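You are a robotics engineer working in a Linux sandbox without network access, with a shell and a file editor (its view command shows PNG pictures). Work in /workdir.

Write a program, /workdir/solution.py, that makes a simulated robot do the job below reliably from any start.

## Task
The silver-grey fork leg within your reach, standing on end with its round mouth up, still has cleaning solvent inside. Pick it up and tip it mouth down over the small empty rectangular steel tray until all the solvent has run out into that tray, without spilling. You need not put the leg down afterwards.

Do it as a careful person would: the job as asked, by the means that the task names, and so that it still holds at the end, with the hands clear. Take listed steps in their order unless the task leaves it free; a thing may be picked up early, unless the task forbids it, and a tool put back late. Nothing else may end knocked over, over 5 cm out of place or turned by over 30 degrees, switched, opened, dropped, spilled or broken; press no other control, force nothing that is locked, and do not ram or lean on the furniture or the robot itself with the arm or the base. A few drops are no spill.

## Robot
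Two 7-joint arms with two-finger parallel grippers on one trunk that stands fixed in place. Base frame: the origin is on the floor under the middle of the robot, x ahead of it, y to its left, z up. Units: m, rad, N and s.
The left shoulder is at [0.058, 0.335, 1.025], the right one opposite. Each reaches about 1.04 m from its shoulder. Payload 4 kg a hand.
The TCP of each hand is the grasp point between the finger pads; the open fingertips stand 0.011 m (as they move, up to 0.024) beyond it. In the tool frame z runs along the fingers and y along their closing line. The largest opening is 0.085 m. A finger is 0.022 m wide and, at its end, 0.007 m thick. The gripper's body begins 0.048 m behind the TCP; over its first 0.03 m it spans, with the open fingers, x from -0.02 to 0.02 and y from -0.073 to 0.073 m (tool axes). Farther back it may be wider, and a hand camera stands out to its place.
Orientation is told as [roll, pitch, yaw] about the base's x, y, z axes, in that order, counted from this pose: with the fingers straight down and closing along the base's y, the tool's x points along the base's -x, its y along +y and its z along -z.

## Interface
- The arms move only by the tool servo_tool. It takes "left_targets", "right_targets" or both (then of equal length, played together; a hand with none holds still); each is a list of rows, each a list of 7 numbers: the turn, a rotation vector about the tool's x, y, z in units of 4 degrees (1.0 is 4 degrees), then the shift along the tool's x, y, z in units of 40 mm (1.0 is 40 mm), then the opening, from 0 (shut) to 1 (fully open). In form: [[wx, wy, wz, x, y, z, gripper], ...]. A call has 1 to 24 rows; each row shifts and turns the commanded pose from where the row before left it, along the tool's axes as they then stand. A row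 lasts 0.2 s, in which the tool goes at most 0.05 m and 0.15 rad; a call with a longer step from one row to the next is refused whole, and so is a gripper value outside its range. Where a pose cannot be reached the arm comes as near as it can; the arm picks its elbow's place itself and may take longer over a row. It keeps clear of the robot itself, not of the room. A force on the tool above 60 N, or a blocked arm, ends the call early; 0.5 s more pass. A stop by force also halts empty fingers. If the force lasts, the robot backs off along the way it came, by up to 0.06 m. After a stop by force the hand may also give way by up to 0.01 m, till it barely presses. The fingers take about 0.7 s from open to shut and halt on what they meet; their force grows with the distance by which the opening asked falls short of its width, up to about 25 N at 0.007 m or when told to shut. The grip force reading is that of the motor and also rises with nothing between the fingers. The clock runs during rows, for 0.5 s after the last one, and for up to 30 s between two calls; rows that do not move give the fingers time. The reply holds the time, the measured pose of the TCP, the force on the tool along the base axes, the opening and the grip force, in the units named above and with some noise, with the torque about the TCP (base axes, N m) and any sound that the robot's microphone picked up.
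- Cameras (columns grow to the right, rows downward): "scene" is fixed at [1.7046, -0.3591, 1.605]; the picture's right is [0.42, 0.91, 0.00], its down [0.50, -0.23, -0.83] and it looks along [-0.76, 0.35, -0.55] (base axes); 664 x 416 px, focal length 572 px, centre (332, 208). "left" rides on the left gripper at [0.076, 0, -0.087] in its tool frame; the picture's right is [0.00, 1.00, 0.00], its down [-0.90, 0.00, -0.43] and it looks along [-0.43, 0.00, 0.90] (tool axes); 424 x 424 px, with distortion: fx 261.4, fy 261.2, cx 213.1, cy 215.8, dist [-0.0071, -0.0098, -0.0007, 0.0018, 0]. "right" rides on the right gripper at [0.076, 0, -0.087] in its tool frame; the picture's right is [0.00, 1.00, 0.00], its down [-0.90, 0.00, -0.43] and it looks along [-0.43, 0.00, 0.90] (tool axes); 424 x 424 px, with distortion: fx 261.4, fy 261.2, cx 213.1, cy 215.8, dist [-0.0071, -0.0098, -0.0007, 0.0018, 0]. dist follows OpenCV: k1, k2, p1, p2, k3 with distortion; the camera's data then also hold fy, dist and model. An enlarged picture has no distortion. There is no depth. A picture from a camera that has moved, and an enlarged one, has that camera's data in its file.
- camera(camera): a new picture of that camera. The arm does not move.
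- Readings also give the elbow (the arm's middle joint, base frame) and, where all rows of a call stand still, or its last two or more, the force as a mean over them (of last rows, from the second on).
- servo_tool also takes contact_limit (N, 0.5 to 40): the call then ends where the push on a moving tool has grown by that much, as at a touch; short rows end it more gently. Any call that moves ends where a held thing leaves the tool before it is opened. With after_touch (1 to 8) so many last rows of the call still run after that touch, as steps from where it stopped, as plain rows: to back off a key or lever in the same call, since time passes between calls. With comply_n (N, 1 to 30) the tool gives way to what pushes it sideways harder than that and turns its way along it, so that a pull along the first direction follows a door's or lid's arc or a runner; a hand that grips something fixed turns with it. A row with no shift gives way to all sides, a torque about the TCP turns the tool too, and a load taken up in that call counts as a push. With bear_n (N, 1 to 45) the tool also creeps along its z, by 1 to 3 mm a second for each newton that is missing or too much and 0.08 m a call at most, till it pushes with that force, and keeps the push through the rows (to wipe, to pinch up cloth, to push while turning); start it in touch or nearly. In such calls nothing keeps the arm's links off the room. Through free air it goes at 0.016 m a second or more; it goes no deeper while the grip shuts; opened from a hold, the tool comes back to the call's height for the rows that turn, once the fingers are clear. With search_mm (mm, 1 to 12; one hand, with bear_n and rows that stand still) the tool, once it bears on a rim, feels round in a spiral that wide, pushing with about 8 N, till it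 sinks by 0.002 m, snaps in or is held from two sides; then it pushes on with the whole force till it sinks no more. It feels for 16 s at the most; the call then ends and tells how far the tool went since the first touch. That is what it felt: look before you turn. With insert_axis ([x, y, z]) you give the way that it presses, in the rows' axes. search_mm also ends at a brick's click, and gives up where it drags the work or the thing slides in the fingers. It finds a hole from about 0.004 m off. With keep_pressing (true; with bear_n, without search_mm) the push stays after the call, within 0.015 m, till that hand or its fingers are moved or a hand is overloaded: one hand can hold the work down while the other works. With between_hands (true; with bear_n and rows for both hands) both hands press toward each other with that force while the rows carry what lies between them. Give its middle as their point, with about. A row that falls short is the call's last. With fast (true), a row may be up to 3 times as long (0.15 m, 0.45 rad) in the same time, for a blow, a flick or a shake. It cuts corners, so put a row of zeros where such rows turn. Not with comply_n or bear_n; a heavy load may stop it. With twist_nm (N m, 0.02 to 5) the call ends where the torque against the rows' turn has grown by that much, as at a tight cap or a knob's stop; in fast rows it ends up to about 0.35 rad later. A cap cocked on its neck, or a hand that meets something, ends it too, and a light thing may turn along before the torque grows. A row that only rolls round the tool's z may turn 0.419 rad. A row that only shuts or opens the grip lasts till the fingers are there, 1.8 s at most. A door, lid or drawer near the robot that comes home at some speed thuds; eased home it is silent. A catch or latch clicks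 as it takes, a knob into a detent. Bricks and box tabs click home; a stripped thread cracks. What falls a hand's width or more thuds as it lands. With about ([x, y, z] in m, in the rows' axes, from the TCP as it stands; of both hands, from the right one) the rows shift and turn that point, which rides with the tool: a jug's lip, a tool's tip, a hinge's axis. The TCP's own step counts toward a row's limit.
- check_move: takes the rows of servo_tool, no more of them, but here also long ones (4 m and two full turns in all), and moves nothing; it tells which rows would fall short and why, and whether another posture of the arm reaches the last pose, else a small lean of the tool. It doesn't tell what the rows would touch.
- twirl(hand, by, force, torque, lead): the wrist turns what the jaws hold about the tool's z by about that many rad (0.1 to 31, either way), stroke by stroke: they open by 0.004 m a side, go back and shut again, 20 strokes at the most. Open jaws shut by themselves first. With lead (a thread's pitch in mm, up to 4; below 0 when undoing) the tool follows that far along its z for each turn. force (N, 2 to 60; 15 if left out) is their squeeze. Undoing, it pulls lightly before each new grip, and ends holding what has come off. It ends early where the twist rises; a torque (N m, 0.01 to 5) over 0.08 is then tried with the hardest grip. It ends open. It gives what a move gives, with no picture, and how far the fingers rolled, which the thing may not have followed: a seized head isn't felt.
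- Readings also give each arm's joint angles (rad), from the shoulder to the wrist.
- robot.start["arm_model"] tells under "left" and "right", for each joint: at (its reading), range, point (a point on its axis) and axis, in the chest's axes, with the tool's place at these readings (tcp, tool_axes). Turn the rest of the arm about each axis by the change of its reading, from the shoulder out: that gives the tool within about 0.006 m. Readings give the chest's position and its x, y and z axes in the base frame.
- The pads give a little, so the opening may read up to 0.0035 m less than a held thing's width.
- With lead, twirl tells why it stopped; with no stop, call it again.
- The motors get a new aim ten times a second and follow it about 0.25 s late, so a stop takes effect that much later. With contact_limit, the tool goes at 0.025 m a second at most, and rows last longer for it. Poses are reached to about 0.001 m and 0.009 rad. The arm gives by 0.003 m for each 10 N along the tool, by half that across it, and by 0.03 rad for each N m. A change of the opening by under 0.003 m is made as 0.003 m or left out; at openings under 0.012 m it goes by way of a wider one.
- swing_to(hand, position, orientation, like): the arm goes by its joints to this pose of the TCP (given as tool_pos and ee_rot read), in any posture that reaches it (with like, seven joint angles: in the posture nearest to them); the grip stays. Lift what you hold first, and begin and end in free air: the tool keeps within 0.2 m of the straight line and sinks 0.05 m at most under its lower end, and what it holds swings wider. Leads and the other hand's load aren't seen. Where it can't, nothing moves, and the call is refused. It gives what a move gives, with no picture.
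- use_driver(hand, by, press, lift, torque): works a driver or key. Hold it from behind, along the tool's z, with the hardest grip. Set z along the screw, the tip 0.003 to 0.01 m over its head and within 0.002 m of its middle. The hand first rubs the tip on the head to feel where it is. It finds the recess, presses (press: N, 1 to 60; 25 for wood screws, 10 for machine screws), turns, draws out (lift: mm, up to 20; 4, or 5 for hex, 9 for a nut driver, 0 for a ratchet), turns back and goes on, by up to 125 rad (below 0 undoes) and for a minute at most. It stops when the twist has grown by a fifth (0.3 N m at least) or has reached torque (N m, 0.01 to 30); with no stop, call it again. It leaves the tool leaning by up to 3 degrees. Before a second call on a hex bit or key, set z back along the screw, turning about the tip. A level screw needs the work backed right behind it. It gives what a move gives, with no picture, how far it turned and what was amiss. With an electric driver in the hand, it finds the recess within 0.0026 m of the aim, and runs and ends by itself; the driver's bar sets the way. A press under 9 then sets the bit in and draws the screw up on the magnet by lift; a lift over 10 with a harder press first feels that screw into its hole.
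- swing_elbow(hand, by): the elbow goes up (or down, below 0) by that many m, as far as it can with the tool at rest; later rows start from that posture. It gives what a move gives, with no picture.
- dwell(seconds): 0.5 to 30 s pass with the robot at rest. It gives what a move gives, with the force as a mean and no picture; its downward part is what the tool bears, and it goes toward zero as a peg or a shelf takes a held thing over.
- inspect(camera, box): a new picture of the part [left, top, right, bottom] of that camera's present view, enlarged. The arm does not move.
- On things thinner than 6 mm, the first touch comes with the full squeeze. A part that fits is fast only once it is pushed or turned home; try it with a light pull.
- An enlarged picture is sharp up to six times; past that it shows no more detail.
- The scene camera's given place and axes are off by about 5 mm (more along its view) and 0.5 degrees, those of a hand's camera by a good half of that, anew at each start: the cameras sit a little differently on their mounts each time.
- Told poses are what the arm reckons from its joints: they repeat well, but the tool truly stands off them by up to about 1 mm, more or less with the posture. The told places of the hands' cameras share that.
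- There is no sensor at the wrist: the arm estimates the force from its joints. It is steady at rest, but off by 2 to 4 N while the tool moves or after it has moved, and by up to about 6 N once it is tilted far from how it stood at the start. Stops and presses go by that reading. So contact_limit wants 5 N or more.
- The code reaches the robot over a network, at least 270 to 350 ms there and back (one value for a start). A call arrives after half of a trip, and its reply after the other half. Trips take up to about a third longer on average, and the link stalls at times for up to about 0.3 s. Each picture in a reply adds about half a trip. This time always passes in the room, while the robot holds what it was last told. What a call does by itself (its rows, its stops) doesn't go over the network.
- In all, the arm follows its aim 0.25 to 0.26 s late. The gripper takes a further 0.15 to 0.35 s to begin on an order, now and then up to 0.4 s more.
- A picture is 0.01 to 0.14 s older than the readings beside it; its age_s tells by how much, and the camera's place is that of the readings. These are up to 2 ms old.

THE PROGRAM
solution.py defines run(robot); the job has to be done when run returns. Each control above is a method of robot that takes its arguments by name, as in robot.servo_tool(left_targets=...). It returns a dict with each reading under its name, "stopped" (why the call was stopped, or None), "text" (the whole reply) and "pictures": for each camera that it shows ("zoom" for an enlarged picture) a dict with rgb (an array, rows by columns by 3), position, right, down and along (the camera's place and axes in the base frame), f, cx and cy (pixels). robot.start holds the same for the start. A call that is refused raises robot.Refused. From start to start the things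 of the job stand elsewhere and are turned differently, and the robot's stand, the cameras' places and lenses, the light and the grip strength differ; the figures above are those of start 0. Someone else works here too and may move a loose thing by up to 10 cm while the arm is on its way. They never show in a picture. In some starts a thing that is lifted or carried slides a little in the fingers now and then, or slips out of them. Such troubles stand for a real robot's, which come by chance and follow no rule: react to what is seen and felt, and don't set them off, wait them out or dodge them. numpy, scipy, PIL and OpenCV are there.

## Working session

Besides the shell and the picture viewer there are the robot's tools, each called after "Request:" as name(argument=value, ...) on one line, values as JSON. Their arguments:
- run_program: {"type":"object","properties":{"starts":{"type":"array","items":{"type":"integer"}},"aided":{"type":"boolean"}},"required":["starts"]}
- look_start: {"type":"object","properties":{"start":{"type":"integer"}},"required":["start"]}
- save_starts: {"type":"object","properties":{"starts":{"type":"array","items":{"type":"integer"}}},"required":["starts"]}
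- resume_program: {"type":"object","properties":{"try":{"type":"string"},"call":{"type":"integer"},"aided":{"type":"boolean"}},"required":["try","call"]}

Start 0 reads:
time_s: 0.0
left_tool_pos: [0.3889, 0.2451, 1.1504]
left_ee_rot: [0.0, 0.0, -0.001]
left_contact_force: [0.0, 0.0, 0.0]
left_wrist_torque: [0.0, 0.0, 0.0]
left_opening: 0.0851
left_gripper_force: 0.1
left_joint angles: [-0.297, 0.091, -0.607, 1.447, 0.052, 1.62, 2.836]
left_elbow: [0.091, 0.346, 1.444]
right_tool_pos: [0.3679, -0.0789, 1.1513]
right_ee_rot: [0.0, 0.0, 0.0]
right_contact_force: [0.0, 0.0, 0.0]
right_wrist_torque: [0.0, 0.0, 0.0]
right_opening: 0.0851
right_gripper_force: 0.0
right_joint angles: [0.668, 0.201, -0.017, 1.295, 0.003, 1.646, 2.457]
right_elbow: [0.1292, -0.2819, 1.437]
chest position: [0.0002, -0.0001, 1.0248]
chest axes: [[1.0, -0.0002, 0.0], [0.0002, 1.0, 0.0], [0.0, 0.0, 1.0]]
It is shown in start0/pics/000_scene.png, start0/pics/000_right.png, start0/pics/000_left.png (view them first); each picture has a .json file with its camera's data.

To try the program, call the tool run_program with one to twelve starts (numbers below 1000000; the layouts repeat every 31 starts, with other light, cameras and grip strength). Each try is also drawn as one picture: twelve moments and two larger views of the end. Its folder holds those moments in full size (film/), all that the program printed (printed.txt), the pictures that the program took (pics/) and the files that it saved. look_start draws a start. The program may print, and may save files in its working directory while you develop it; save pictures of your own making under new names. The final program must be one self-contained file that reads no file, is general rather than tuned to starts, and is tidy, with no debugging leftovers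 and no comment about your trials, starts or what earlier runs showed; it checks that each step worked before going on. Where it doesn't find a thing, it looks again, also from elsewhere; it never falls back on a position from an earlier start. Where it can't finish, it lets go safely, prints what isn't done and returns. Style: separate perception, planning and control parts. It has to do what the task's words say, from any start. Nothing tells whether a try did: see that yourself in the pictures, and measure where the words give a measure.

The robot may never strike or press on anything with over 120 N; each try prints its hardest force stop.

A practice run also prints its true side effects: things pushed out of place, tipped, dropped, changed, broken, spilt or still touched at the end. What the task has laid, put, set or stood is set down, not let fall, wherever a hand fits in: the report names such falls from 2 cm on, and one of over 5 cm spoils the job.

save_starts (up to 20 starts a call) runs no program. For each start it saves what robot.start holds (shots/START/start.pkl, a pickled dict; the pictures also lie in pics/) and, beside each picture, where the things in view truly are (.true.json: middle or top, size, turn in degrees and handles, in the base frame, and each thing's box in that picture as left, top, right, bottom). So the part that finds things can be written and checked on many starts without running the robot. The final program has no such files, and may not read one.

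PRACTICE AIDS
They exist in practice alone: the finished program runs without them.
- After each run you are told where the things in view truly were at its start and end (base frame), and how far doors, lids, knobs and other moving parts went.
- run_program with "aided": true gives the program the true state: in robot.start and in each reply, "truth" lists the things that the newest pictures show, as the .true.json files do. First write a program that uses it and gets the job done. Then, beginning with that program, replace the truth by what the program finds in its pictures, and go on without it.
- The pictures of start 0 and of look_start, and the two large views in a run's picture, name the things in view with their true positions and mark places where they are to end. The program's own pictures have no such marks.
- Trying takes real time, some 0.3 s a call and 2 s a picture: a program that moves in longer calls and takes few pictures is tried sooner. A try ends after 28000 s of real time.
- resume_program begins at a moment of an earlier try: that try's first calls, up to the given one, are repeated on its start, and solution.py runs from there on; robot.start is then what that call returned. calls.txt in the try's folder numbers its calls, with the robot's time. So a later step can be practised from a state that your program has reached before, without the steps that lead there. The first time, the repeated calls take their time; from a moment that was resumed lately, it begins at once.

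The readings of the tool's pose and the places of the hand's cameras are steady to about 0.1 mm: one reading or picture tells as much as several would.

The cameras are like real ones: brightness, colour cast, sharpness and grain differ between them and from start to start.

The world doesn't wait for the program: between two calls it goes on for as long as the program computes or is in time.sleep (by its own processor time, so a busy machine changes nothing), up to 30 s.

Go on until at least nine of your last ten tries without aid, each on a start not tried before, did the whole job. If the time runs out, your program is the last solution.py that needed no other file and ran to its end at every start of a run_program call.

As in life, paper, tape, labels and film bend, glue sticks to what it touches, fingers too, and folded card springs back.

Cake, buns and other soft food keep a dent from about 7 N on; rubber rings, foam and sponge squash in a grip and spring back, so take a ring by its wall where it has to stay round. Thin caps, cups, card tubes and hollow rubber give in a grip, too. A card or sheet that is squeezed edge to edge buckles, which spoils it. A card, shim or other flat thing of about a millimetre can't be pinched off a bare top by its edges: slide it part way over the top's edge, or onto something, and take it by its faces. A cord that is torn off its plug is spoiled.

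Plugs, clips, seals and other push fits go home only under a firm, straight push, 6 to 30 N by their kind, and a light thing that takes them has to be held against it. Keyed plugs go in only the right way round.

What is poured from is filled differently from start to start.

```bash
cd /workdir; ls -laR . | head -50; cat start0/pics/*.json; nproc; free -g; python3 -c "import cv2, scipy, numpy; print(cv2.__version__, scipy.__version__, numpy.__version__)"
```

```text
.:
total 16
drwxr-xr-x  4 agent agent 4096 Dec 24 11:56 .
drwxr-xr-x 22 root  root  4096 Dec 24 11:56 ..
drwxr-xr-x  2 agent agent 4096 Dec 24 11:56 pics
drwxr-xr-x  3 agent agent 4096 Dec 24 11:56 start0

./pics:
total 8
drwxr-xr-x 2 agent agent 4096 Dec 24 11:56 .
drwxr-xr-x 4 agent agent 4096 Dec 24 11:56 ..

./start0:
total 12
drwxr-xr-x 3 agent agent 4096 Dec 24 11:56 .
drwxr-xr-x 4 agent agent 4096 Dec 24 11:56 ..
drwxr-xr-x 2 agent agent 4096 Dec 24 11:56 pics

./start0/pics:
total 840
drwxr-xr-x 2 agent agent   4096 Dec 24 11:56 .
drwxr-xr-x 3 agent agent   4096 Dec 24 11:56 ..
-rw-r--r-- 1 agent agent    272 Jan  1  1970 000_left.json
-rw-r--r-- 1 agent agent 186223 Jan  1  1970 000_left.png
-rw-r--r-- 1 agent agent    269 Jan  1  1970 000_right.json
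-rw-r--r-- 1 agent agent 204478 Jan  1  1970 000_right.png
-rw-r--r-- 1 agent agent    197 Jan  1  1970 000_scene.json
-rw-r--r-- 1 agent agent 442393 Jan  1  1970 000_scene.png
{"position": [0.3112, 0.2448, 1.2363], "right": [0.002, 1.0, -0.0003], "down": [0.9028, -0.0017, 0.43], "along": [0.43, -0.0012, -0.9028], "f": 261.4, "cx": 213.1, "cy": 215.8, "fy": 261.2, "dist": [-0.0071, -0.0098, -0.0007, 0.0018, 0], "model": "radial", "age_s": 0.046}{"position": [0.2921, -0.0783, 1.237], "right": [0.0017, 1.0, 0.001], "down": [0.9028, -0.002, 0.43], "along": [0.43, 0.0002, -0.9028], "f": 261.4, "cx": 213.1, "cy": 215.8, "fy": 261.2, "dist": [-0.0071, -0.0098, -0.0007, 0.0018, 0], "model": "radial", "age_s": 0.031}{"position": [1.7046, -0.3591, 1.605], "right": [0.4197, 0.9077, 0.0], "down": [0.5025, -0.2324, -0.8327], "along": [-0.7558, 0.3495, -0.5537], "f": 571.5, "cx": 332.0, "cy": 208.0, "age_s": 0.045}2
               total        used        free      shared  buff/cache   available
Mem:               3           0           3           0           0           3
Swap:              0           0           0
4.12.0 1.16.1 2.3.5
```

View /workdir/start0/pics/000_scene.png

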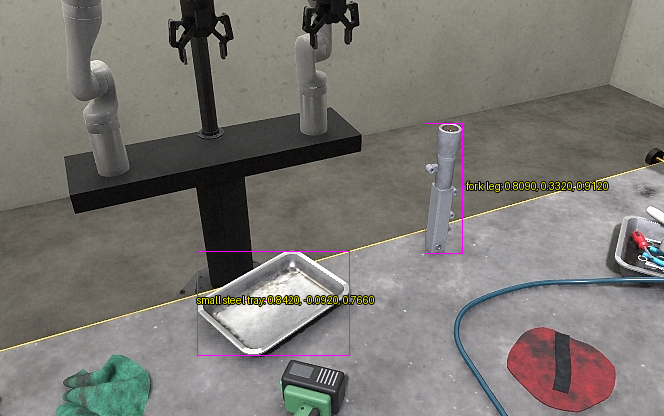

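View /workdir/start0/pics/000_right.png

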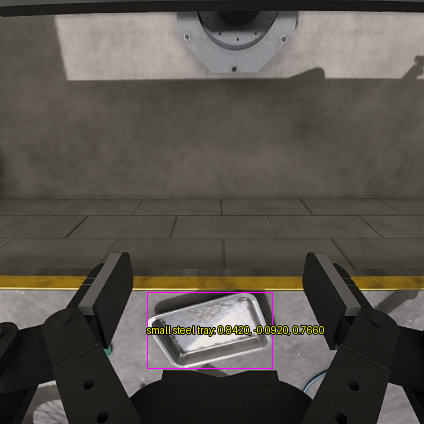

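View /workdir/start0/pics/000_left.png

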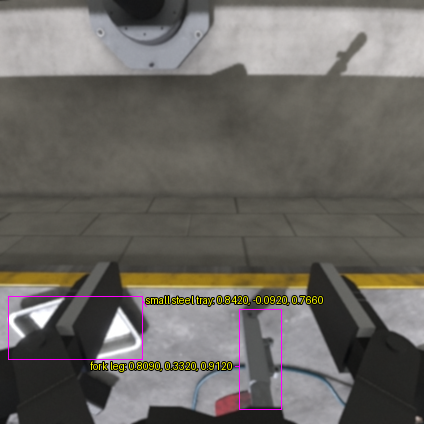

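Request:
save_starts(starts=[0,1,2,3,4,5,6,7,8,9,10,11,12,13,14,15,16,17,18,19])

```text
shots/0: start.pkl, pics/000_scene.true.json, pics/000_right.true.json, pics/000_left.true.json
shots/1: start.pkl, pics/000_scene.true.json, pics/000_right.true.json, pics/000_left.true.json
shots/2: start.pkl, pics/000_scene.true.json, pics/000_right.true.json, pics/000_left.true.json
shots/3: start.pkl, pics/000_scene.true.json, pics/000_right.true.json, pics/000_left.true.json
shots/4: start.pkl, pics/000_scene.true.json, pics/000_right.true.json, pics/000_left.true.json
shots/5: start.pkl, pics/000_scene.true.json, pics/000_right.true.json, pics/000_left.true.json
shots/6: start.pkl, pics/000_scene.true.json, pics/000_right.true.json, pics/000_left.true.json
shots/7: start.pkl, pics/000_scene.true.json, pics/000_right.true.json, pics/000_left.true.json
shots/8: start.pkl, pics/000_scene.true.json, pics/000_right.true.json, pics/000_left.true.json
shots/9: start.pkl, pics/000_scene.true.json, pics/000_right.true.json, pics/000_left.true.json
shots/10: start.pkl, pics/000_scene.true.json, pics/000_right.true.json, pics/000_left.true.json
shots/11: start.pkl, pics/000_scene.true.json, pics/000_right.true.json, pics/000_left.true.json
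shots/12: start.pkl, pics/000_scene.true.json, pics/000_right.true.json, pics/000_left.true.json
shots/13: start.pkl, pics/000_scene.true.json, pics/000_right.true.json, pics/000_left.true.json
shots/14: start.pkl, pics/000_scene.true.json, pics/000_right.true.json, pics/000_left.true.json
shots/15: start.pkl, pics/000_scene.true.json, pics/000_right.true.json, pics/000_left.true.json
shots/16: start.pkl, pics/000_scene.true.json, pics/000_right.true.json, pics/000_left.true.json
shots/17: start.pkl, pics/000_scene.true.json, pics/000_right.true.json, pics/000_left.true.json
shots/18: start.pkl, pics/000_scene.true.json, pics/000_right.true.json, pics/000_left.true.json
shots/19: start.pkl, pics/000_scene.true.json, pics/000_right.true.json, pics/000_left.true.json
```

```bash
cd /workdir; ls shots/0 shots/0/pics; cat shots/0/pics/*.true.json; python3 -c "
import pickle
s=pickle.load(open('shots/0/start.pkl','rb'))
for k,v in s.items():
    if k=='pictures':
        for c,p in v.items(): print(c,{a:(b if a!='rgb' else b.shape) for a,b in p.items()})
    else: print(k,':',v)
"
for i in $(seq 0 19); do echo $i; cat shots/$i/pics/000_scene.true.json; echo; done
```

```text
shots/0:
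pics
start.pkl

shots/0/pics:
000_left.json
000_left.png
000_left.true.json
000_right.json
000_right.png
000_right.true.json
000_scene.json
000_scene.png
000_scene.true.json
{"time_s": 0.0, "things": [{"name": "fork leg", "centre": [0.809, 0.332, 0.912], "size": [0.049, 0.088, 0.324], "yaw": 178.0, "tilt": 0, "foot_top_z": [0.75, 1.074], "box": [239, 309, 281, 409]}, {"name": "small steel tray", "centre": [0.842, -0.092, 0.766], "size": [0.205, 0.281, 0.033], "yaw": 20.0, "tilt": 0, "foot_top_z": [0.75, 0.783], "box": [8, 296, 142, 359]}]}{"time_s": 0.0, "things": [{"name": "fork leg", "centre": [0.809, 0.332, 0.912], "size": [0.049, 0.088, 0.324], "yaw": 178.0, "tilt": 0, "foot_top_z": [0.75, 1.074]}, {"name": "small steel tray", "centre": [0.842, -0.092, 0.766], "size": [0.205, 0.281, 0.033], "yaw": 20.0, "tilt": 0, "foot_top_z": [0.75, 0.783], "box": [147, 292, 272, 368]}]}{"time_s": 0.0, "things": [{"name": "fork leg", "centre": [0.809, 0.332, 0.912], "size": [0.049, 0.088, 0.324], "yaw": 178.0, "tilt": 0, "foot_top_z": [0.75, 1.074], "box": [425, 123, 462, 253]}, {"name": "small steel tray", "centre": [0.842, -0.092, 0.766], "size": [0.205, 0.281, 0.033], "yaw": 20.0, "tilt": 0, "foot_top_z": [0.75, 0.783], "box": [197, 251, 349, 355]}]}stopped : None
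text : time_s: 0.0
left_tool_pos: [0.3889, 0.2451, 1.1504]
left_ee_rot: [0.0, 0.0, -0.001]
left_contact_force: [0.0, 0.0, 0.0]
left_wrist_torque: [0.0, 0.0, 0.0]
left_opening: 0.0851
left_gripper_force: 0.1
left_joint angles: [-0.297, 0.091, -0.607, 1.447, 0.052, 1.62, 2.836]
left_elbow: [0.091, 0.346, 1.444]
right_tool_pos: [0.3679, -0.0789, 1.1513]
right_ee_rot: [0.0, 0.0, 0.0]
right_contact_force: [0.0, 0.0, 0.0]
right_wrist_torque: [0.0, 0.0, 0.0]
right_opening: 0.0851
right_gripper_force: 0.0
right_joint angles: [0.668, 0.201, -0.017, 1.295, 0.003, 1.646, 2.457]
right_elbow: [0.1292, -0.2819, 1.437]
chest position: [0.0002, -0.0001, 1.0248]
chest axes: [[1.0, -0.0002, 0.0], [0.0002, 1.0, 0.0], [0.0, 0.0, 1.0]]
time_s : 0.0
left_tool_pos : [0.3889, 0.2451, 1.1504]
left_ee_rot : [0.0, 0.0, -0.001]
left_contact_force : [0.0, 0.0, 0.0]
left_wrist_torque : [0.0, 0.0, 0.0]
left_opening : 0.0851
left_gripper_force : 0.1
left_joint angles : [-0.297, 0.091, -0.607, 1.447, 0.052, 1.62, 2.836]
left_elbow : [0.091, 0.346, 1.444]
right_tool_pos : [0.3679, -0.0789, 1.1513]
right_ee_rot : [0.0, 0.0, 0.0]
right_contact_force : [0.0, 0.0, 0.0]
right_wrist_torque : [0.0, 0.0, 0.0]
right_opening : 0.0851
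right_gripper_force : 0.0
right_joint angles : [0.668, 0.201, -0.017, 1.295, 0.003, 1.646, 2.457]
right_elbow : [0.1292, -0.2819, 1.437]
chest position : [0.0002, -0.0001, 1.0248]
chest axes : [[1.0, -0.0002, 0.0], [0.0002, 1.0, 0.0], [0.0, 0.0, 1.0]]
scene {'position': array([ 1.7046, -0.3591,  1.605 ]), 'right': array([0.4197, 0.9077, 0.    ]), 'down': array([ 0.5025, -0.2324, -0.8327]), 'along': array([-0.7558,  0.3495, -0.5537]), 'f': 571.5, 'cx': 332.0, 'cy': 208.0, 'age_s': 0.045, 'rgb': (416, 664, 3)}
right {'position': array([ 0.2921, -0.0783,  1.237 ]), 'right': array([0.0017, 1.    , 0.001 ]), 'down': array([ 0.9028, -0.002 ,  0.43  ]), 'along': array([ 4.300e-01,  2.000e-04, -9.028e-01]), 'f': 261.4, 'cx': 213.1, 'cy': 215.8, 'fy': 261.2, 'dist': array([-0.0071, -0.0098, -0.0007,  0.0018,  0.    ]), 'model': 'radial', 'age_s': 0.031, 'rgb': (424, 424, 3)}
left {'position': array([0.3112, 0.2448, 1.2363]), 'right': array([ 2.e-03,  1.e+00, -3.e-04]), 'down': array([ 0.9028, -0.0017,  0.43  ]), 'along': array([ 0.43  , -0.0012, -0.9028]), 'f': 261.4, 'cx': 213.1, 'cy': 215.8, 'fy': 261.2, 'dist': array([-0.0071, -0.0098, -0.0007,  0.0018,  0.    ]), 'model': 'radial', 'age_s': 0.046, 'rgb': (424, 424, 3)}
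arm_model : {'left': {'at': [-0.29671, 0.09146, -0.60772, 1.4467, 0.05201, 1.61897, 2.83581], 'range': [[-3.05433, 3.05433], [-2.19911, 2.19911], [-3.05433, 3.05433], [0.03491, 2.53073], [-3.05433, 3.05433], [-2.04204, 2.04204], [-3.05433, 3.05433]], 'point': [[0.06, 0.33, -0.1284], [0.0584, 0.3351, 0.0], [0.075, 0.3469, 0.2095], [0.0914, 0.3464, 0.4193], [0.2879, 0.2775, 0.4298], [0.3888, 0.2454, 0.435], [0.3888, 0.2452, 0.2675]], 'axis': [[0.0, 0.0, -1.0], [-0.2924, 0.9563, 0.0], [0.0874, 0.0267, 0.9958], [0.3038, 0.9513, -0.0522], [0.9523, -0.3014, 0.0487], [0.3018, 0.9534, -0.0003], [0.0004, -0.0005, -1.0]], 'slides': [False, False, False, False, False, False, False], 'tcp': [0.3888, 0.2451, 0.1255], 'tool_axes': [[-1.0, 0.0008, -0.0004], [0.0008, 1.0, -0.0005], [0.0004, -0.0005, -1.0]]}, 'right': {'at': [0.66776, 0.20054, -0.01693, 1.29556, 0.00297, 1.64497, 2.45725], 'range': [[-3.05433, 3.05433], [-2.19911, 2.19911], [-3.05433, 3.05433], [0.03491, 2.53073], [-3.05433, 3.05433], [-2.04204, 2.04204], [-3.05433, 3.05433]], 'point': [[0.06, -0.33, -0.1284], [0.0633, -0.3342, 0.0], [0.1002, -0.3133, 0.2062], [0.129, -0.2824, 0.4124], [0.2861, -0.1461, 0.428], [0.3678, -0.0792, 0.4359], [0.3678, -0.079, 0.2684]], 'axis': [[0.0, 0.0, 1.0], [-0.6192, 0.7853, 0.0], [-0.1564, -0.1233, -0.98], [-0.6322, 0.7748, 0.0034], [-0.7728, -0.6302, -0.0748], [-0.632, 0.775, 0.0004], [-0.0002, -0.0007, 1.0]], 'slides': [False, False, False, False, False, False, False], 'tcp': [0.3678, -0.0789, 0.1264], 'tool_axes': [[-1.0, 0.0002, -0.0002], [0.0002, 1.0, 0.0007], [0.0002, 0.0007, -1.0]]}}
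0
{"time_s": 0.0, "things": [{"name": "fork leg", "centre": [0.809, 0.332, 0.912], "size": [0.049, 0.088, 0.324], "yaw": 178.0, "tilt": 0, "foot_top_z": [0.75, 1.074], "box": [425, 123, 462, 253]}, {"name": "small steel tray", "centre": [0.842, -0.092, 0.766], "size": [0.205, 0.281, 0.033], "yaw": 20.0, "tilt": 0, "foot_top_z": [0.75, 0.783], "box": [197, 251, 349, 355]}]}
1
{"time_s": 0.0, "things": [{"name": "fork leg", "centre": [0.768, 0.254, 0.912], "size": [0.049, 0.088, 0.324], "yaw": -7.0, "tilt": 0, "foot_top_z": [0.75, 1.074], "box": [424, 81, 472, 199]}, {"name": "small steel tray", "centre": [0.751, -0.203, 0.766], "size": [0.205, 0.281, 0.033], "yaw": 97.0, "tilt": 0, "foot_top_z": [0.75, 0.783], "box": [220, 224, 366, 352]}]}
2
{"time_s": 0.0, "things": [{"name": "fork leg", "centre": [0.968, 0.066, 0.912], "size": [0.049, 0.088, 0.324], "yaw": 120.0, "tilt": 0, "foot_top_z": [0.75, 1.074], "box": [449, 113, 504, 261]}, {"name": "small steel tray", "centre": [0.828, -0.193, 0.766], "size": [0.205, 0.281, 0.033], "yaw": -179.0, "tilt": 0, "foot_top_z": [0.75, 0.783], "box": [256, 236, 414, 366]}]}
3
{"time_s": 0.0, "things": [{"name": "fork leg", "centre": [0.703, 0.11, 0.912], "size": [0.049, 0.088, 0.324], "yaw": 135.0, "tilt": 0, "foot_top_z": [0.75, 1.074], "box": [404, 101, 440, 219]}, {"name": "small steel tray", "centre": [0.769, -0.194, 0.766], "size": [0.205, 0.281, 0.033], "yaw": -161.0, "tilt": 0, "foot_top_z": [0.75, 0.783], "box": [307, 236, 426, 350]}]}
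4
{"time_s": 0.0, "things": [{"name": "fork leg", "centre": [0.726, 0.232, 0.912], "size": [0.049, 0.088, 0.324], "yaw": -173.0, "tilt": 0, "foot_top_z": [0.75, 1.074], "box": [356, 99, 376, 205]}, {"name": "small steel tray", "centre": [0.812, -0.185, 0.766], "size": [0.205, 0.281, 0.033], "yaw": 159.0, "tilt": 0, "foot_top_z": [0.75, 0.783], "box": [317, 250, 443, 364]}]}
5
{"time_s": 0.0, "things": [{"name": "fork leg", "centre": [0.825, 0.408, 0.912], "size": [0.049, 0.088, 0.324], "yaw": 55.0, "tilt": 0, "foot_top_z": [0.75, 1.074], "box": [428, 65, 475, 177]}, {"name": "small steel tray", "centre": [0.791, -0.031, 0.766], "size": [0.205, 0.281, 0.033], "yaw": 81.0, "tilt": 0, "foot_top_z": [0.75, 0.783], "box": [335, 250, 481, 371]}]}
6
{"time_s": 0.0, "things": [{"name": "fork leg", "centre": [0.761, 0.106, 0.912], "size": [0.049, 0.088, 0.324], "yaw": -156.0, "tilt": 0, "foot_top_z": [0.75, 1.074], "box": [328, 215, 375, 365]}, {"name": "small steel tray", "centre": [0.827, -0.132, 0.766], "size": [0.205, 0.281, 0.033], "yaw": -3.0, "tilt": 0, "foot_top_z": [0.75, 0.783], "box": [184, 258, 323, 359]}]}
7
{"time_s": 0.0, "things": [{"name": "fork leg", "centre": [0.754, 0.058, 0.912], "size": [0.049, 0.088, 0.324], "yaw": 13.0, "tilt": 0, "foot_top_z": [0.75, 1.074], "box": [409, 138, 457, 265]}, {"name": "small steel tray", "centre": [0.78, -0.16, 0.766], "size": [0.205, 0.281, 0.033], "yaw": 0.0, "tilt": 0, "foot_top_z": [0.75, 0.783], "box": [268, 244, 423, 369]}]}
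8
{"time_s": 0.0, "things": [{"name": "fork leg", "centre": [0.669, 0.076, 0.912], "size": [0.049, 0.088, 0.324], "yaw": 85.0, "tilt": 0, "foot_top_z": [0.75, 1.074], "box": [397, 106, 437, 243]}, {"name": "small steel tray", "centre": [0.743, -0.195, 0.766], "size": [0.205, 0.281, 0.033], "yaw": 151.0, "tilt": 0, "foot_top_z": [0.75, 0.783], "box": [223, 239, 375, 332]}]}
9
{"time_s": 0.0, "things": [{"name": "fork leg", "centre": [0.849, 0.383, 0.912], "size": [0.049, 0.088, 0.324], "yaw": 40.0, "tilt": 0, "foot_top_z": [0.75, 1.074], "box": [439, 76, 487, 173]}, {"name": "small steel tray", "centre": [0.817, -0.123, 0.766], "size": [0.205, 0.281, 0.033], "yaw": 5.0, "tilt": 0, "foot_top_z": [0.75, 0.783], "box": [291, 233, 408, 358]}]}
10
{"time_s": 0.0, "things": [{"name": "fork leg", "centre": [0.767, 0.288, 0.912], "size": [0.049, 0.088, 0.324], "yaw": 178.0, "tilt": 0, "foot_top_z": [0.75, 1.074], "box": [395, 121, 418, 220]}, {"name": "small steel tray", "centre": [0.787, -0.044, 0.766], "size": [0.205, 0.281, 0.033], "yaw": -178.0, "tilt": 0, "foot_top_z": [0.75, 0.783], "box": [324, 237, 420, 313]}]}
11
{"time_s": 0.0, "things": [{"name": "fork leg", "centre": [0.915, 0.054, 0.912], "size": [0.049, 0.088, 0.324], "yaw": 159.0, "tilt": 0, "foot_top_z": [0.75, 1.074], "box": [442, 100, 499, 253]}, {"name": "small steel tray", "centre": [0.818, -0.166, 0.766], "size": [0.205, 0.281, 0.033], "yaw": 85.0, "tilt": 0, "foot_top_z": [0.75, 0.783], "box": [278, 230, 451, 358]}]}
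12
{"time_s": 0.0, "things": [{"name": "fork leg", "centre": [0.913, 0.051, 0.912], "size": [0.049, 0.088, 0.324], "yaw": -64.0, "tilt": 0, "foot_top_z": [0.75, 1.074], "box": [440, 85, 496, 224]}, {"name": "small steel tray", "centre": [0.802, -0.221, 0.766], "size": [0.205, 0.281, 0.033], "yaw": 113.0, "tilt": 0, "foot_top_z": [0.75, 0.783], "box": [297, 242, 452, 327]}]}
13
{"time_s": 0.0, "things": [{"name": "fork leg", "centre": [0.912, 0.184, 0.912], "size": [0.049, 0.088, 0.324], "yaw": 97.0, "tilt": 0, "foot_top_z": [0.75, 1.074], "box": [446, 98, 498, 247]}, {"name": "small steel tray", "centre": [0.82, -0.047, 0.766], "size": [0.205, 0.281, 0.033], "yaw": -9.0, "tilt": 0, "foot_top_z": [0.75, 0.783], "box": [293, 231, 453, 359]}]}
14
{"time_s": 0.0, "things": [{"name": "fork leg", "centre": [0.83, 0.13, 0.912], "size": [0.049, 0.088, 0.324], "yaw": 57.0, "tilt": 0, "foot_top_z": [0.75, 1.074], "box": [413, 135, 458, 258]}, {"name": "small steel tray", "centre": [0.812, -0.083, 0.766], "size": [0.205, 0.281, 0.033], "yaw": -93.0, "tilt": 0, "foot_top_z": [0.75, 0.783], "box": [292, 240, 439, 362]}]}
15
{"time_s": 0.0, "things": [{"name": "fork leg", "centre": [0.886, 0.232, 0.912], "size": [0.049, 0.088, 0.324], "yaw": 16.0, "tilt": 0, "foot_top_z": [0.75, 1.074], "box": [430, 67, 480, 192]}, {"name": "small steel tray", "centre": [0.804, -0.072, 0.766], "size": [0.205, 0.281, 0.033], "yaw": -156.0, "tilt": 0, "foot_top_z": [0.75, 0.783], "box": [338, 221, 477, 357]}]}
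16
{"time_s": 0.0, "things": [{"name": "fork leg", "centre": [0.881, 0.095, 0.912], "size": [0.049, 0.088, 0.324], "yaw": -61.0, "tilt": 0, "foot_top_z": [0.75, 1.074], "box": [408, 74, 455, 221]}, {"name": "small steel tray", "centre": [0.756, -0.238, 0.766], "size": [0.205, 0.281, 0.033], "yaw": -80.0, "tilt": 0, "foot_top_z": [0.75, 0.783], "box": [277, 263, 453, 358]}]}
17
{"time_s": 0.0, "things": [{"name": "fork leg", "centre": [0.821, 0.133, 0.912], "size": [0.049, 0.088, 0.324], "yaw": 56.0, "tilt": 0, "foot_top_z": [0.75, 1.074], "box": [421, 135, 459, 271]}, {"name": "small steel tray", "centre": [0.749, -0.088, 0.766], "size": [0.205, 0.281, 0.033], "yaw": 67.0, "tilt": 0, "foot_top_z": [0.75, 0.783], "box": [281, 245, 422, 355]}]}
18
{"time_s": 0.0, "things": [{"name": "fork leg", "centre": [0.772, 0.226, 0.912], "size": [0.049, 0.088, 0.324], "yaw": 55.0, "tilt": 0, "foot_top_z": [0.75, 1.074], "box": [417, 149, 456, 282]}, {"name": "small steel tray", "centre": [0.746, -0.137, 0.766], "size": [0.205, 0.281, 0.033], "yaw": 169.0, "tilt": 0, "foot_top_z": [0.75, 0.783], "box": [197, 256, 336, 337]}]}
19
{"time_s": 0.0, "things": [{"name": "fork leg", "centre": [0.85, 0.311, 0.912], "size": [0.049, 0.088, 0.324], "yaw": 170.0, "tilt": 0, "foot_top_z": [0.75, 1.074], "box": [397, 115, 427, 194]}, {"name": "small steel tray", "centre": [0.748, -0.234, 0.766], "size": [0.205, 0.281, 0.033], "yaw": 97.0, "tilt": 0, "foot_top_z": [0.75, 0.783], "box": [306, 283, 412, 360]}]}
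```

```bash
cd /workdir; mkdir -p dev; python3 -c "
import cv2, numpy as np
for k in range(0,20,6):
    ims=[cv2.imread(f'shots/{i}/pics/000_scene.png') for i in range(k,min(k+6,20))]
    for j,im in enumerate(ims): cv2.putText(im,str(k+j),(5,20),0,0.7,(0,255,255),2)
    while len(ims)<6: ims.append(np.zeros_like(ims[0]))
    cv2.imwrite(f'dev/m{k}.png',np.vstack([np.hstack(ims[i:i+2]) for i in (0,2,4)]))
"
```

```text
(no output)
```

View /workdir/dev/m0.png

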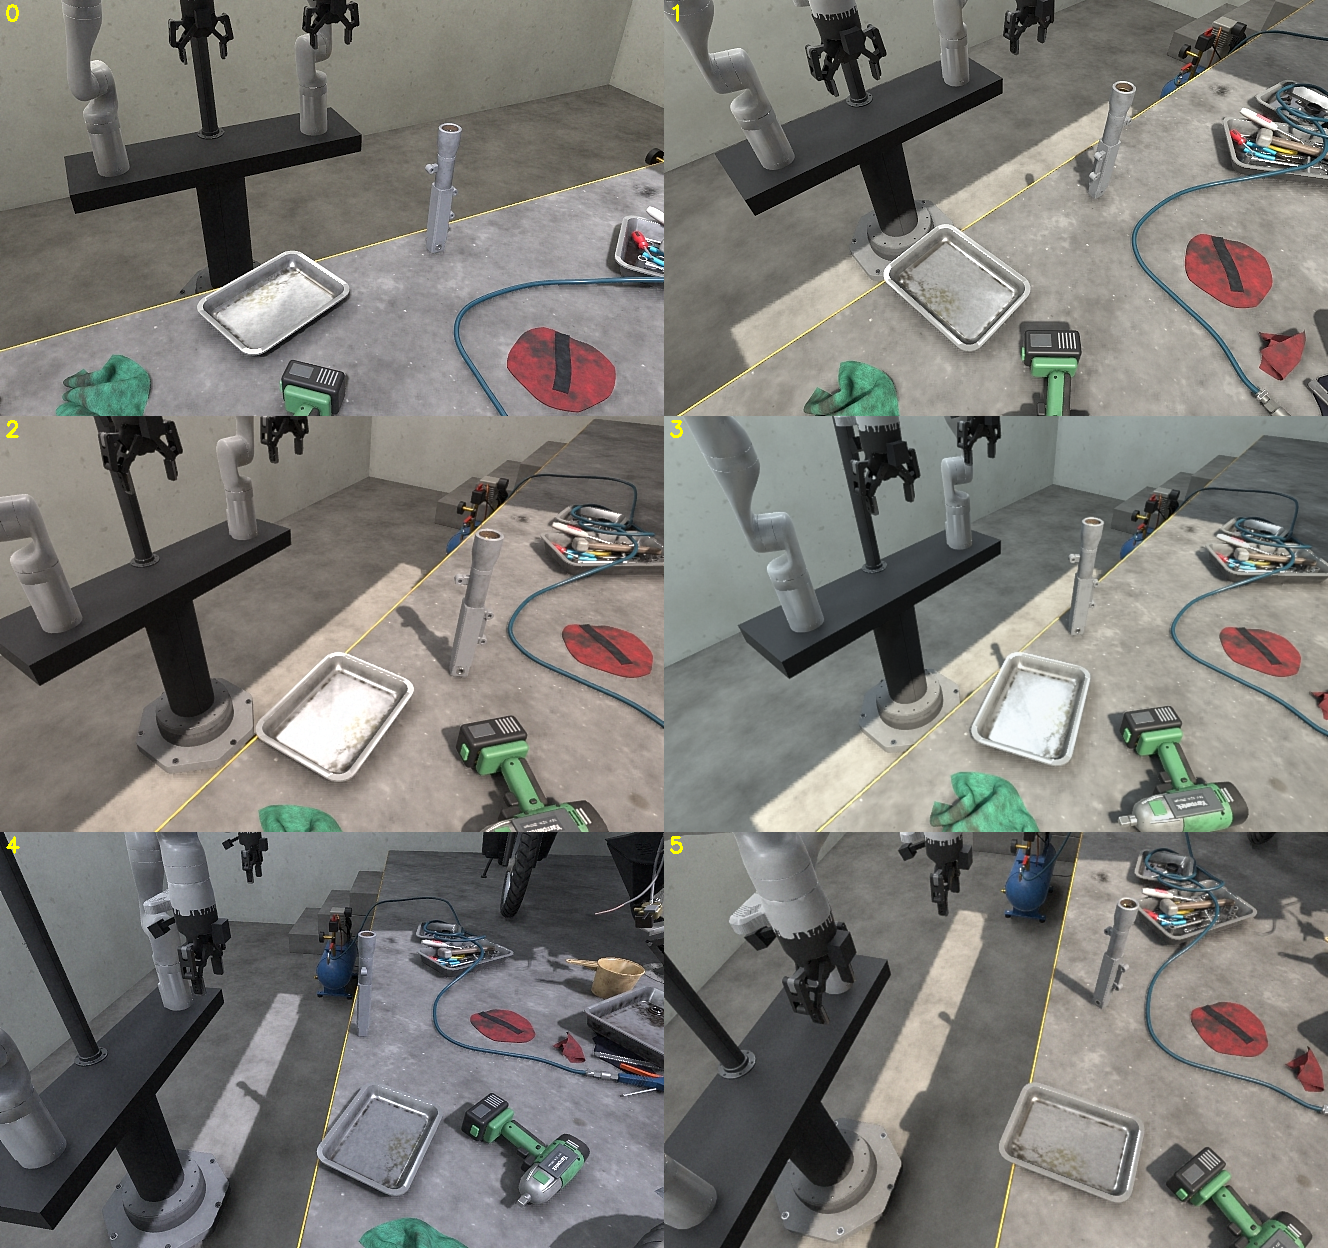

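View /workdir/dev/m6.png

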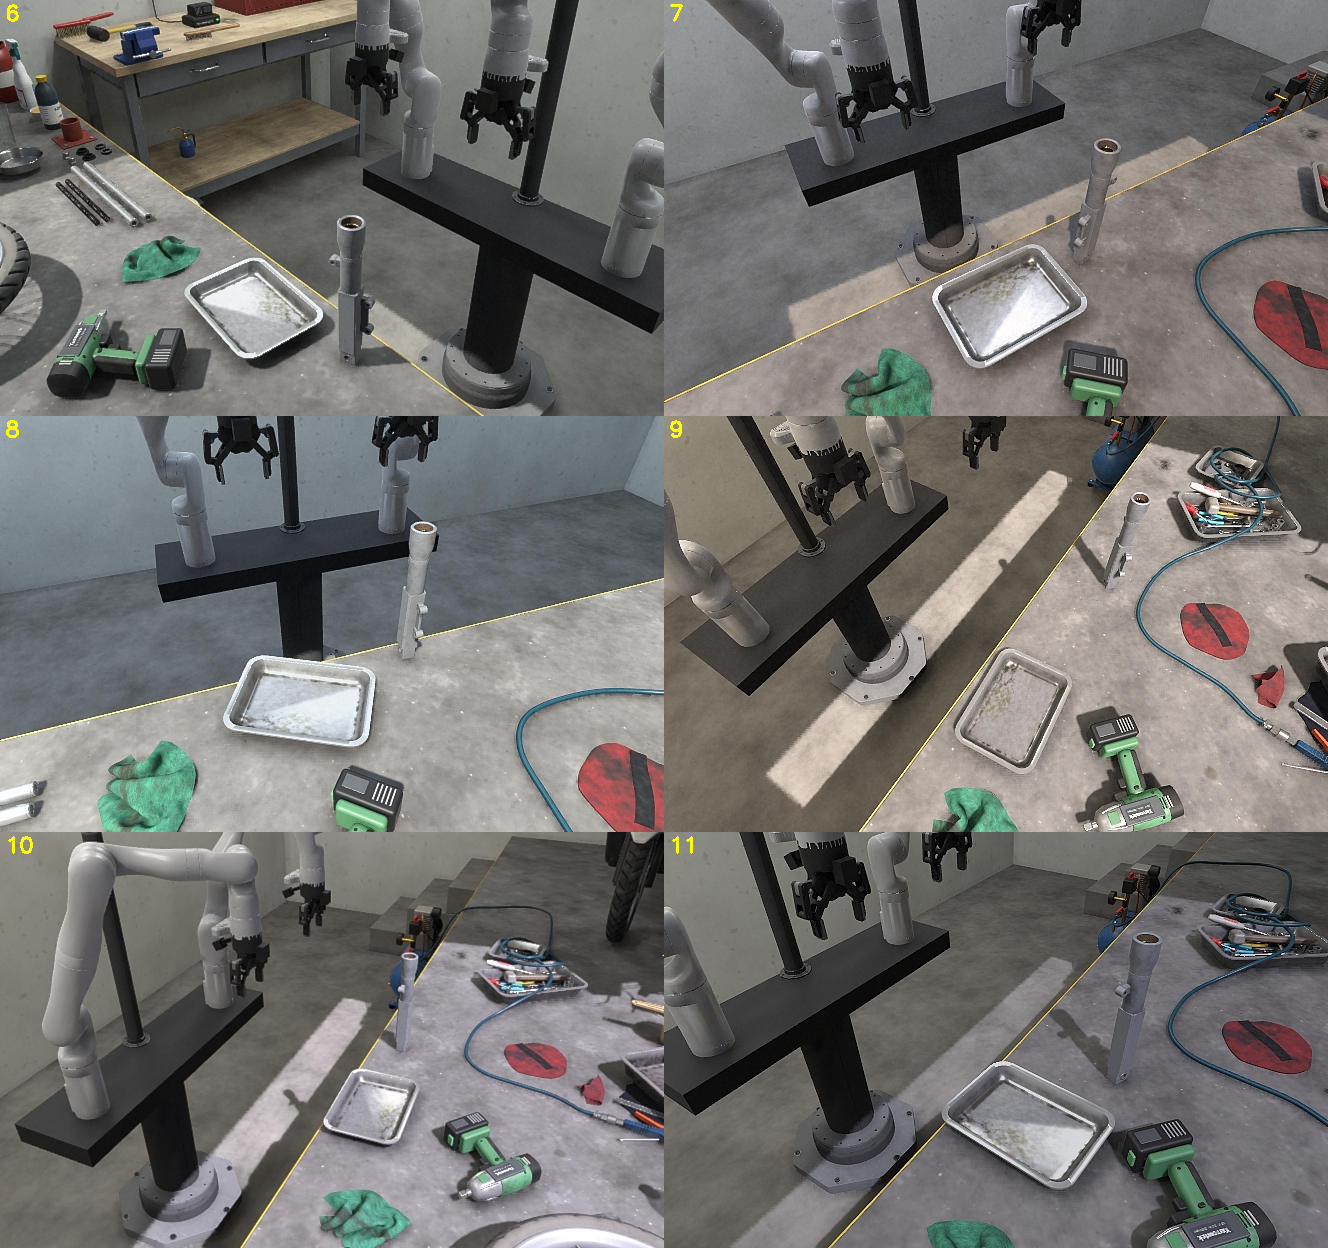

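View /workdir/dev/m12.png

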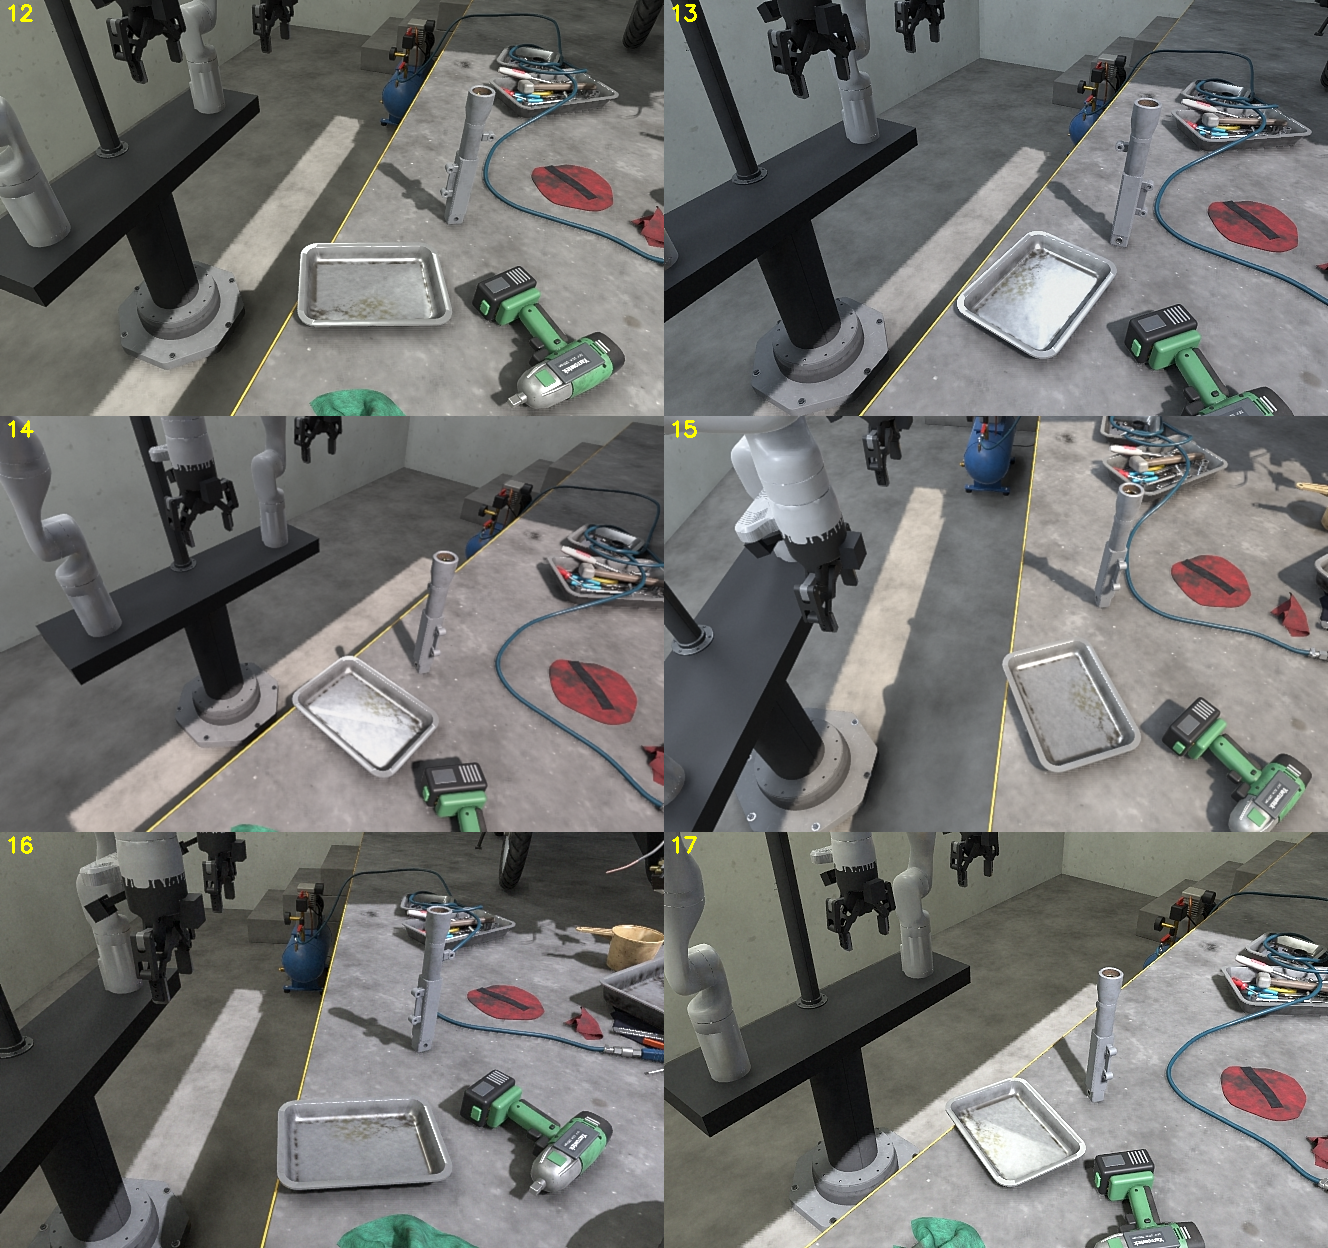

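```bash
cd /workdir; cat > dev/kin.py <<'EOF'
import numpy as np
from scipy.spatial.transform import Rotation as Rot
R0=np.diag([-1.,1.,-1.])
def rpy2R(rpy): return Rot.from_euler('xyz',rpy).as_matrix()@R0
def R2rpy(R): return Rot.from_matrix(R@R0).as_euler('xyz')
class Arm:
    def __init__(s,start,hand):
        m=start['arm_model'][hand]
        C=np.array(start['chest axes']).T; c=np.array(start['chest position'])
        s.at=np.array(m['at']); s.rng=np.array(m['range'])
        s.pt=np.array(m['point'])@C.T+c; s.ax=np.array(m['axis'])@C.T
        s.ax/=np.linalg.norm(s.ax,axis=1)[:,None]
        s.tcp=C@np.array(m['tcp'])+c; s.R=Rot.from_matrix(C@np.array(m['tool_axes']).T).as_matrix()
    def fk(s,q):
        R=np.eye(3); t=np.zeros(3); P=[];A=[]
        for i in range(7):
            p=R@s.pt[i]+t; a=R@s.ax[i]; P.append(p);A.append(a)
            Q=Rot.from_rotvec(a*(q[i]-s.at[i])).as_matrix()
            R=Q@R; t=Q@(t-p)+p
        return R@s.tcp+t,R@s.R,np.array(P),np.array(A)
    def ik(s,p,R,q0,n=100):
        q=np.array(q0,float)
        for k in range(n):
            pp,RR,P,A=s.fk(q)
            e=np.r_[p-pp,0.3*Rot.from_matrix(R@RR.T).as_rotvec()]
            if np.linalg.norm(e)<1e-4: break
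            J=np.vstack([np.cross(A,pp-P).T,0.3*A.T])
            dq=J.T@np.linalg.solve(J@J.T+1e-3*np.eye(6),e)
            dq*=min(1,0.3/np.abs(dq).max())
            q=np.clip(q+dq,s.rng[:,0],s.rng[:,1])
        return q,np.linalg.norm(e)
def level(az,pitch=0.):
    z=np.array([np.cos(az)*np.cos(pitch),np.sin(az)*np.cos(pitch),-np.sin(pitch)])
    y=np.array([np.sin(az),-np.cos(az),0.])
    return np.column_stack([np.cross(y,z),y,z])
EOF
cat > solution.py <<'EOF'
import numpy as np, pickle
from scipy.spatial.transform import Rotation as Rot
R0=np.diag([-1.,1.,-1.])
def rpy2R(rpy): return Rot.from_euler('xyz',rpy).as_matrix()@R0
def R2rpy(R): return Rot.from_matrix(R@R0).as_euler('xyz')
def level(az,pitch=0.):
    z=np.array([np.cos(az)*np.cos(pitch),np.sin(az)*np.cos(pitch),-np.sin(pitch)])
    y=np.array([np.sin(az),-np.cos(az),0.])
    return np.column_stack([np.cross(y,z),y,z])
def run(robot):
    s=robot.start
    print(s['truth'])
    T={t['name']:t for t in s['truth']} if isinstance(s['truth'],list) else {t['name']:t for t in s['truth']['things']}
    leg=T['fork leg']; c=np.array(leg['centre'])
    b=leg.get('box')
    cam=s['pictures']['scene']
    d=c-cam['position']; u=cam['cx']+cam['f']*d@cam['right']/(d@cam['along']); v=cam['cy']+cam['f']*d@cam['down']/(d@cam['along'])
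    r=robot.inspect(camera='scene',box=[int(u-80),int(v-80),int(u+80),int(v+80)])
    print(r['text']); print({k:(v if k!='rgb' else v.shape) for k,v in r['pictures']['zoom'].items()})
    for az,dist,z,pitch in [(0,0.25,1.02,0.0),(-0.7,0.22,1.02,0),(0.7,0.22,1.02,0),(0,0.12,1.15,0.5)]:
        R=level(az,pitch); p=np.array([c[0]-dist*np.cos(az),c[1]-dist*np.sin(az),z])
        try:
            r=robot.swing_to(hand='left',position=list(map(float,p)),orientation=list(map(float,R2rpy(R))))
        except robot.Refused as e:
            print('refused',e); continue
        print(r['text'])
        r=robot.camera(camera='left')
        print(r['text'])
        r=robot.inspect(camera='left',box=[112,20,312,220])
        print({k:(v if k!='rgb' else v.shape) for k,v in r['pictures']['zoom'].items()})
        r=robot.inspect(camera='left',box=[112,170,312,370])
    r=robot.servo_tool(left_targets=[[0,0,0,0,0,-0.5,1]])
    print(r['text']); print(r.keys(), r['pictures'].keys())
EOF
```

```text
(no output)
```

Request:
run_program(starts=[0], aided=true)

```text
start 0: the program ran to its end; ended at 25 s after 15 calls; force stops 0; side effects: none; picture: runs/002_start0/film.png
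truly, at the start (base frame, m): fork leg middle [0.809, 0.332, 0.912], turned 178.0 degrees; small steel tray middle [0.842, -0.092, 0.766], turned 20.0 degrees
truly, at the end (base frame, m): fork leg middle [0.809, 0.332, 0.912], turned 178.0 degrees; small steel tray middle [0.842, -0.092, 0.766], turned 20.0 degrees
position': array([0.5733, 0.1342, 1.0964]), 'right': array([ 0.6451, -0.764 , -0.0008]), 'down': array([-0.3309, -0.2785, -0.9016]), 'along': array([ 0.6887,  0.5819, -0.4326]), 'f': 548.3, 'cx': 215.3, 'cy': 415.1, 'age_s': 0.049, 'rgb': (424, 424, 3)}
time_s: 21.8
left_tool_pos: [0.6889, 0.332, 1.1502]
left_ee_rot: [0.0, 1.07, 3.138]
left_contact_force: [0.7, -0.5, -2.7]
left_wrist_torque: [0.08, -0.37, 0.0]
left_opening: 0.0851
left_gripper_force: 0.0
left_joint angles: [-0.056, 0.183, -0.052, 1.848, -0.112, 0.04, 0.124]
left_elbow: [0.136, 0.3399, 1.4391]
right_tool_pos: [0.3678, -0.0789, 1.1513]
right_ee_rot: [0.0, 0.0, 0.0]
right_contact_force: [-1.0, -0.6, 0.9]
right_wrist_torque: [0.06, -0.13, -0.08]
right_opening: 0.0851
right_gripper_force: 0.1
right_joint angles: [0.667, 0.201, -0.017, 1.295, 0.003, 1.646, 2.457]
right_elbow: [0.1292, -0.2819, 1.437]
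chest position: [0.0002, -0.0001, 1.0248]
chest axes: [[1.0, 0.0, 0.0], [0.0, 1.0, 0.0], [0.0, 0.0, 1.0]]
taken
{'position': array([0.6483, 0.3317, 1.2582]), 'right': array([-5.1e-03, -1.0e+00, -1.0e-04]), 'down': array([-0.8112,  0.0043, -0.5848]), 'along': array([ 0.5848, -0.0029, -0.8112]), 'f': 548.3, 'cx': 215.3, 'cy': 415.1, 'age_s': 0.026, 'rgb': (424, 424, 3)}
time_s: 24.4
left_tool_pos: [0.6716, 0.3323, 1.159]
left_ee_rot: [0.002, 1.07, 3.14]
left_contact_force: [-0.2, -1.1, -2.9]
left_wrist_torque: [0.02, -0.32, -0.05]
left_opening: 0.0851
left_gripper_force: 0.1
left_joint angles: [-0.059, 0.134, -0.052, 1.878, -0.112, 0.059, 0.122]
left_elbow: [0.1161, 0.3391, 1.4419]
right_tool_pos: [0.368, -0.079, 1.1513]
right_ee_rot: [0.0, 0.0, 0.0]
right_contact_force: [-1.4, -1.1, 1.0]
right_wrist_torque: [0.11, -0.2, -0.09]
right_opening: 0.0851
right_gripper_force: 0.1
right_joint angles: [0.667, 0.201, -0.017, 1.295, 0.003, 1.646, 2.457]
right_elbow: [0.1292, -0.2819, 1.437]
left joints allow a turn about the tool's z of: [4.363, -4.363]
chest position: [0.0002, -0.0001, 1.0248]
chest axes: [[1.0, 0.0, 0.0], [0.0, 1.0, 0.0], [0.0, 0.0, 1.0]]
dict_keys(['stopped', 'text', 'time_s', 'left_tool_pos', 'left_ee_rot', 'left_contact_force', 'left_wrist_torque', 'left_opening', 'left_gripper_force', 'left_joint angles', 'left_elbow', 'right_tool_pos', 'right_ee_rot', 'right_contact_force', 'right_wrist_torque', 'right_opening', 'right_gripper_force', 'right_joint angles', 'right_elbow', "left joints allow a turn about the tool's z of", 'chest position', 'chest axes', 'truth', 'pictures']) dict_keys([])
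```

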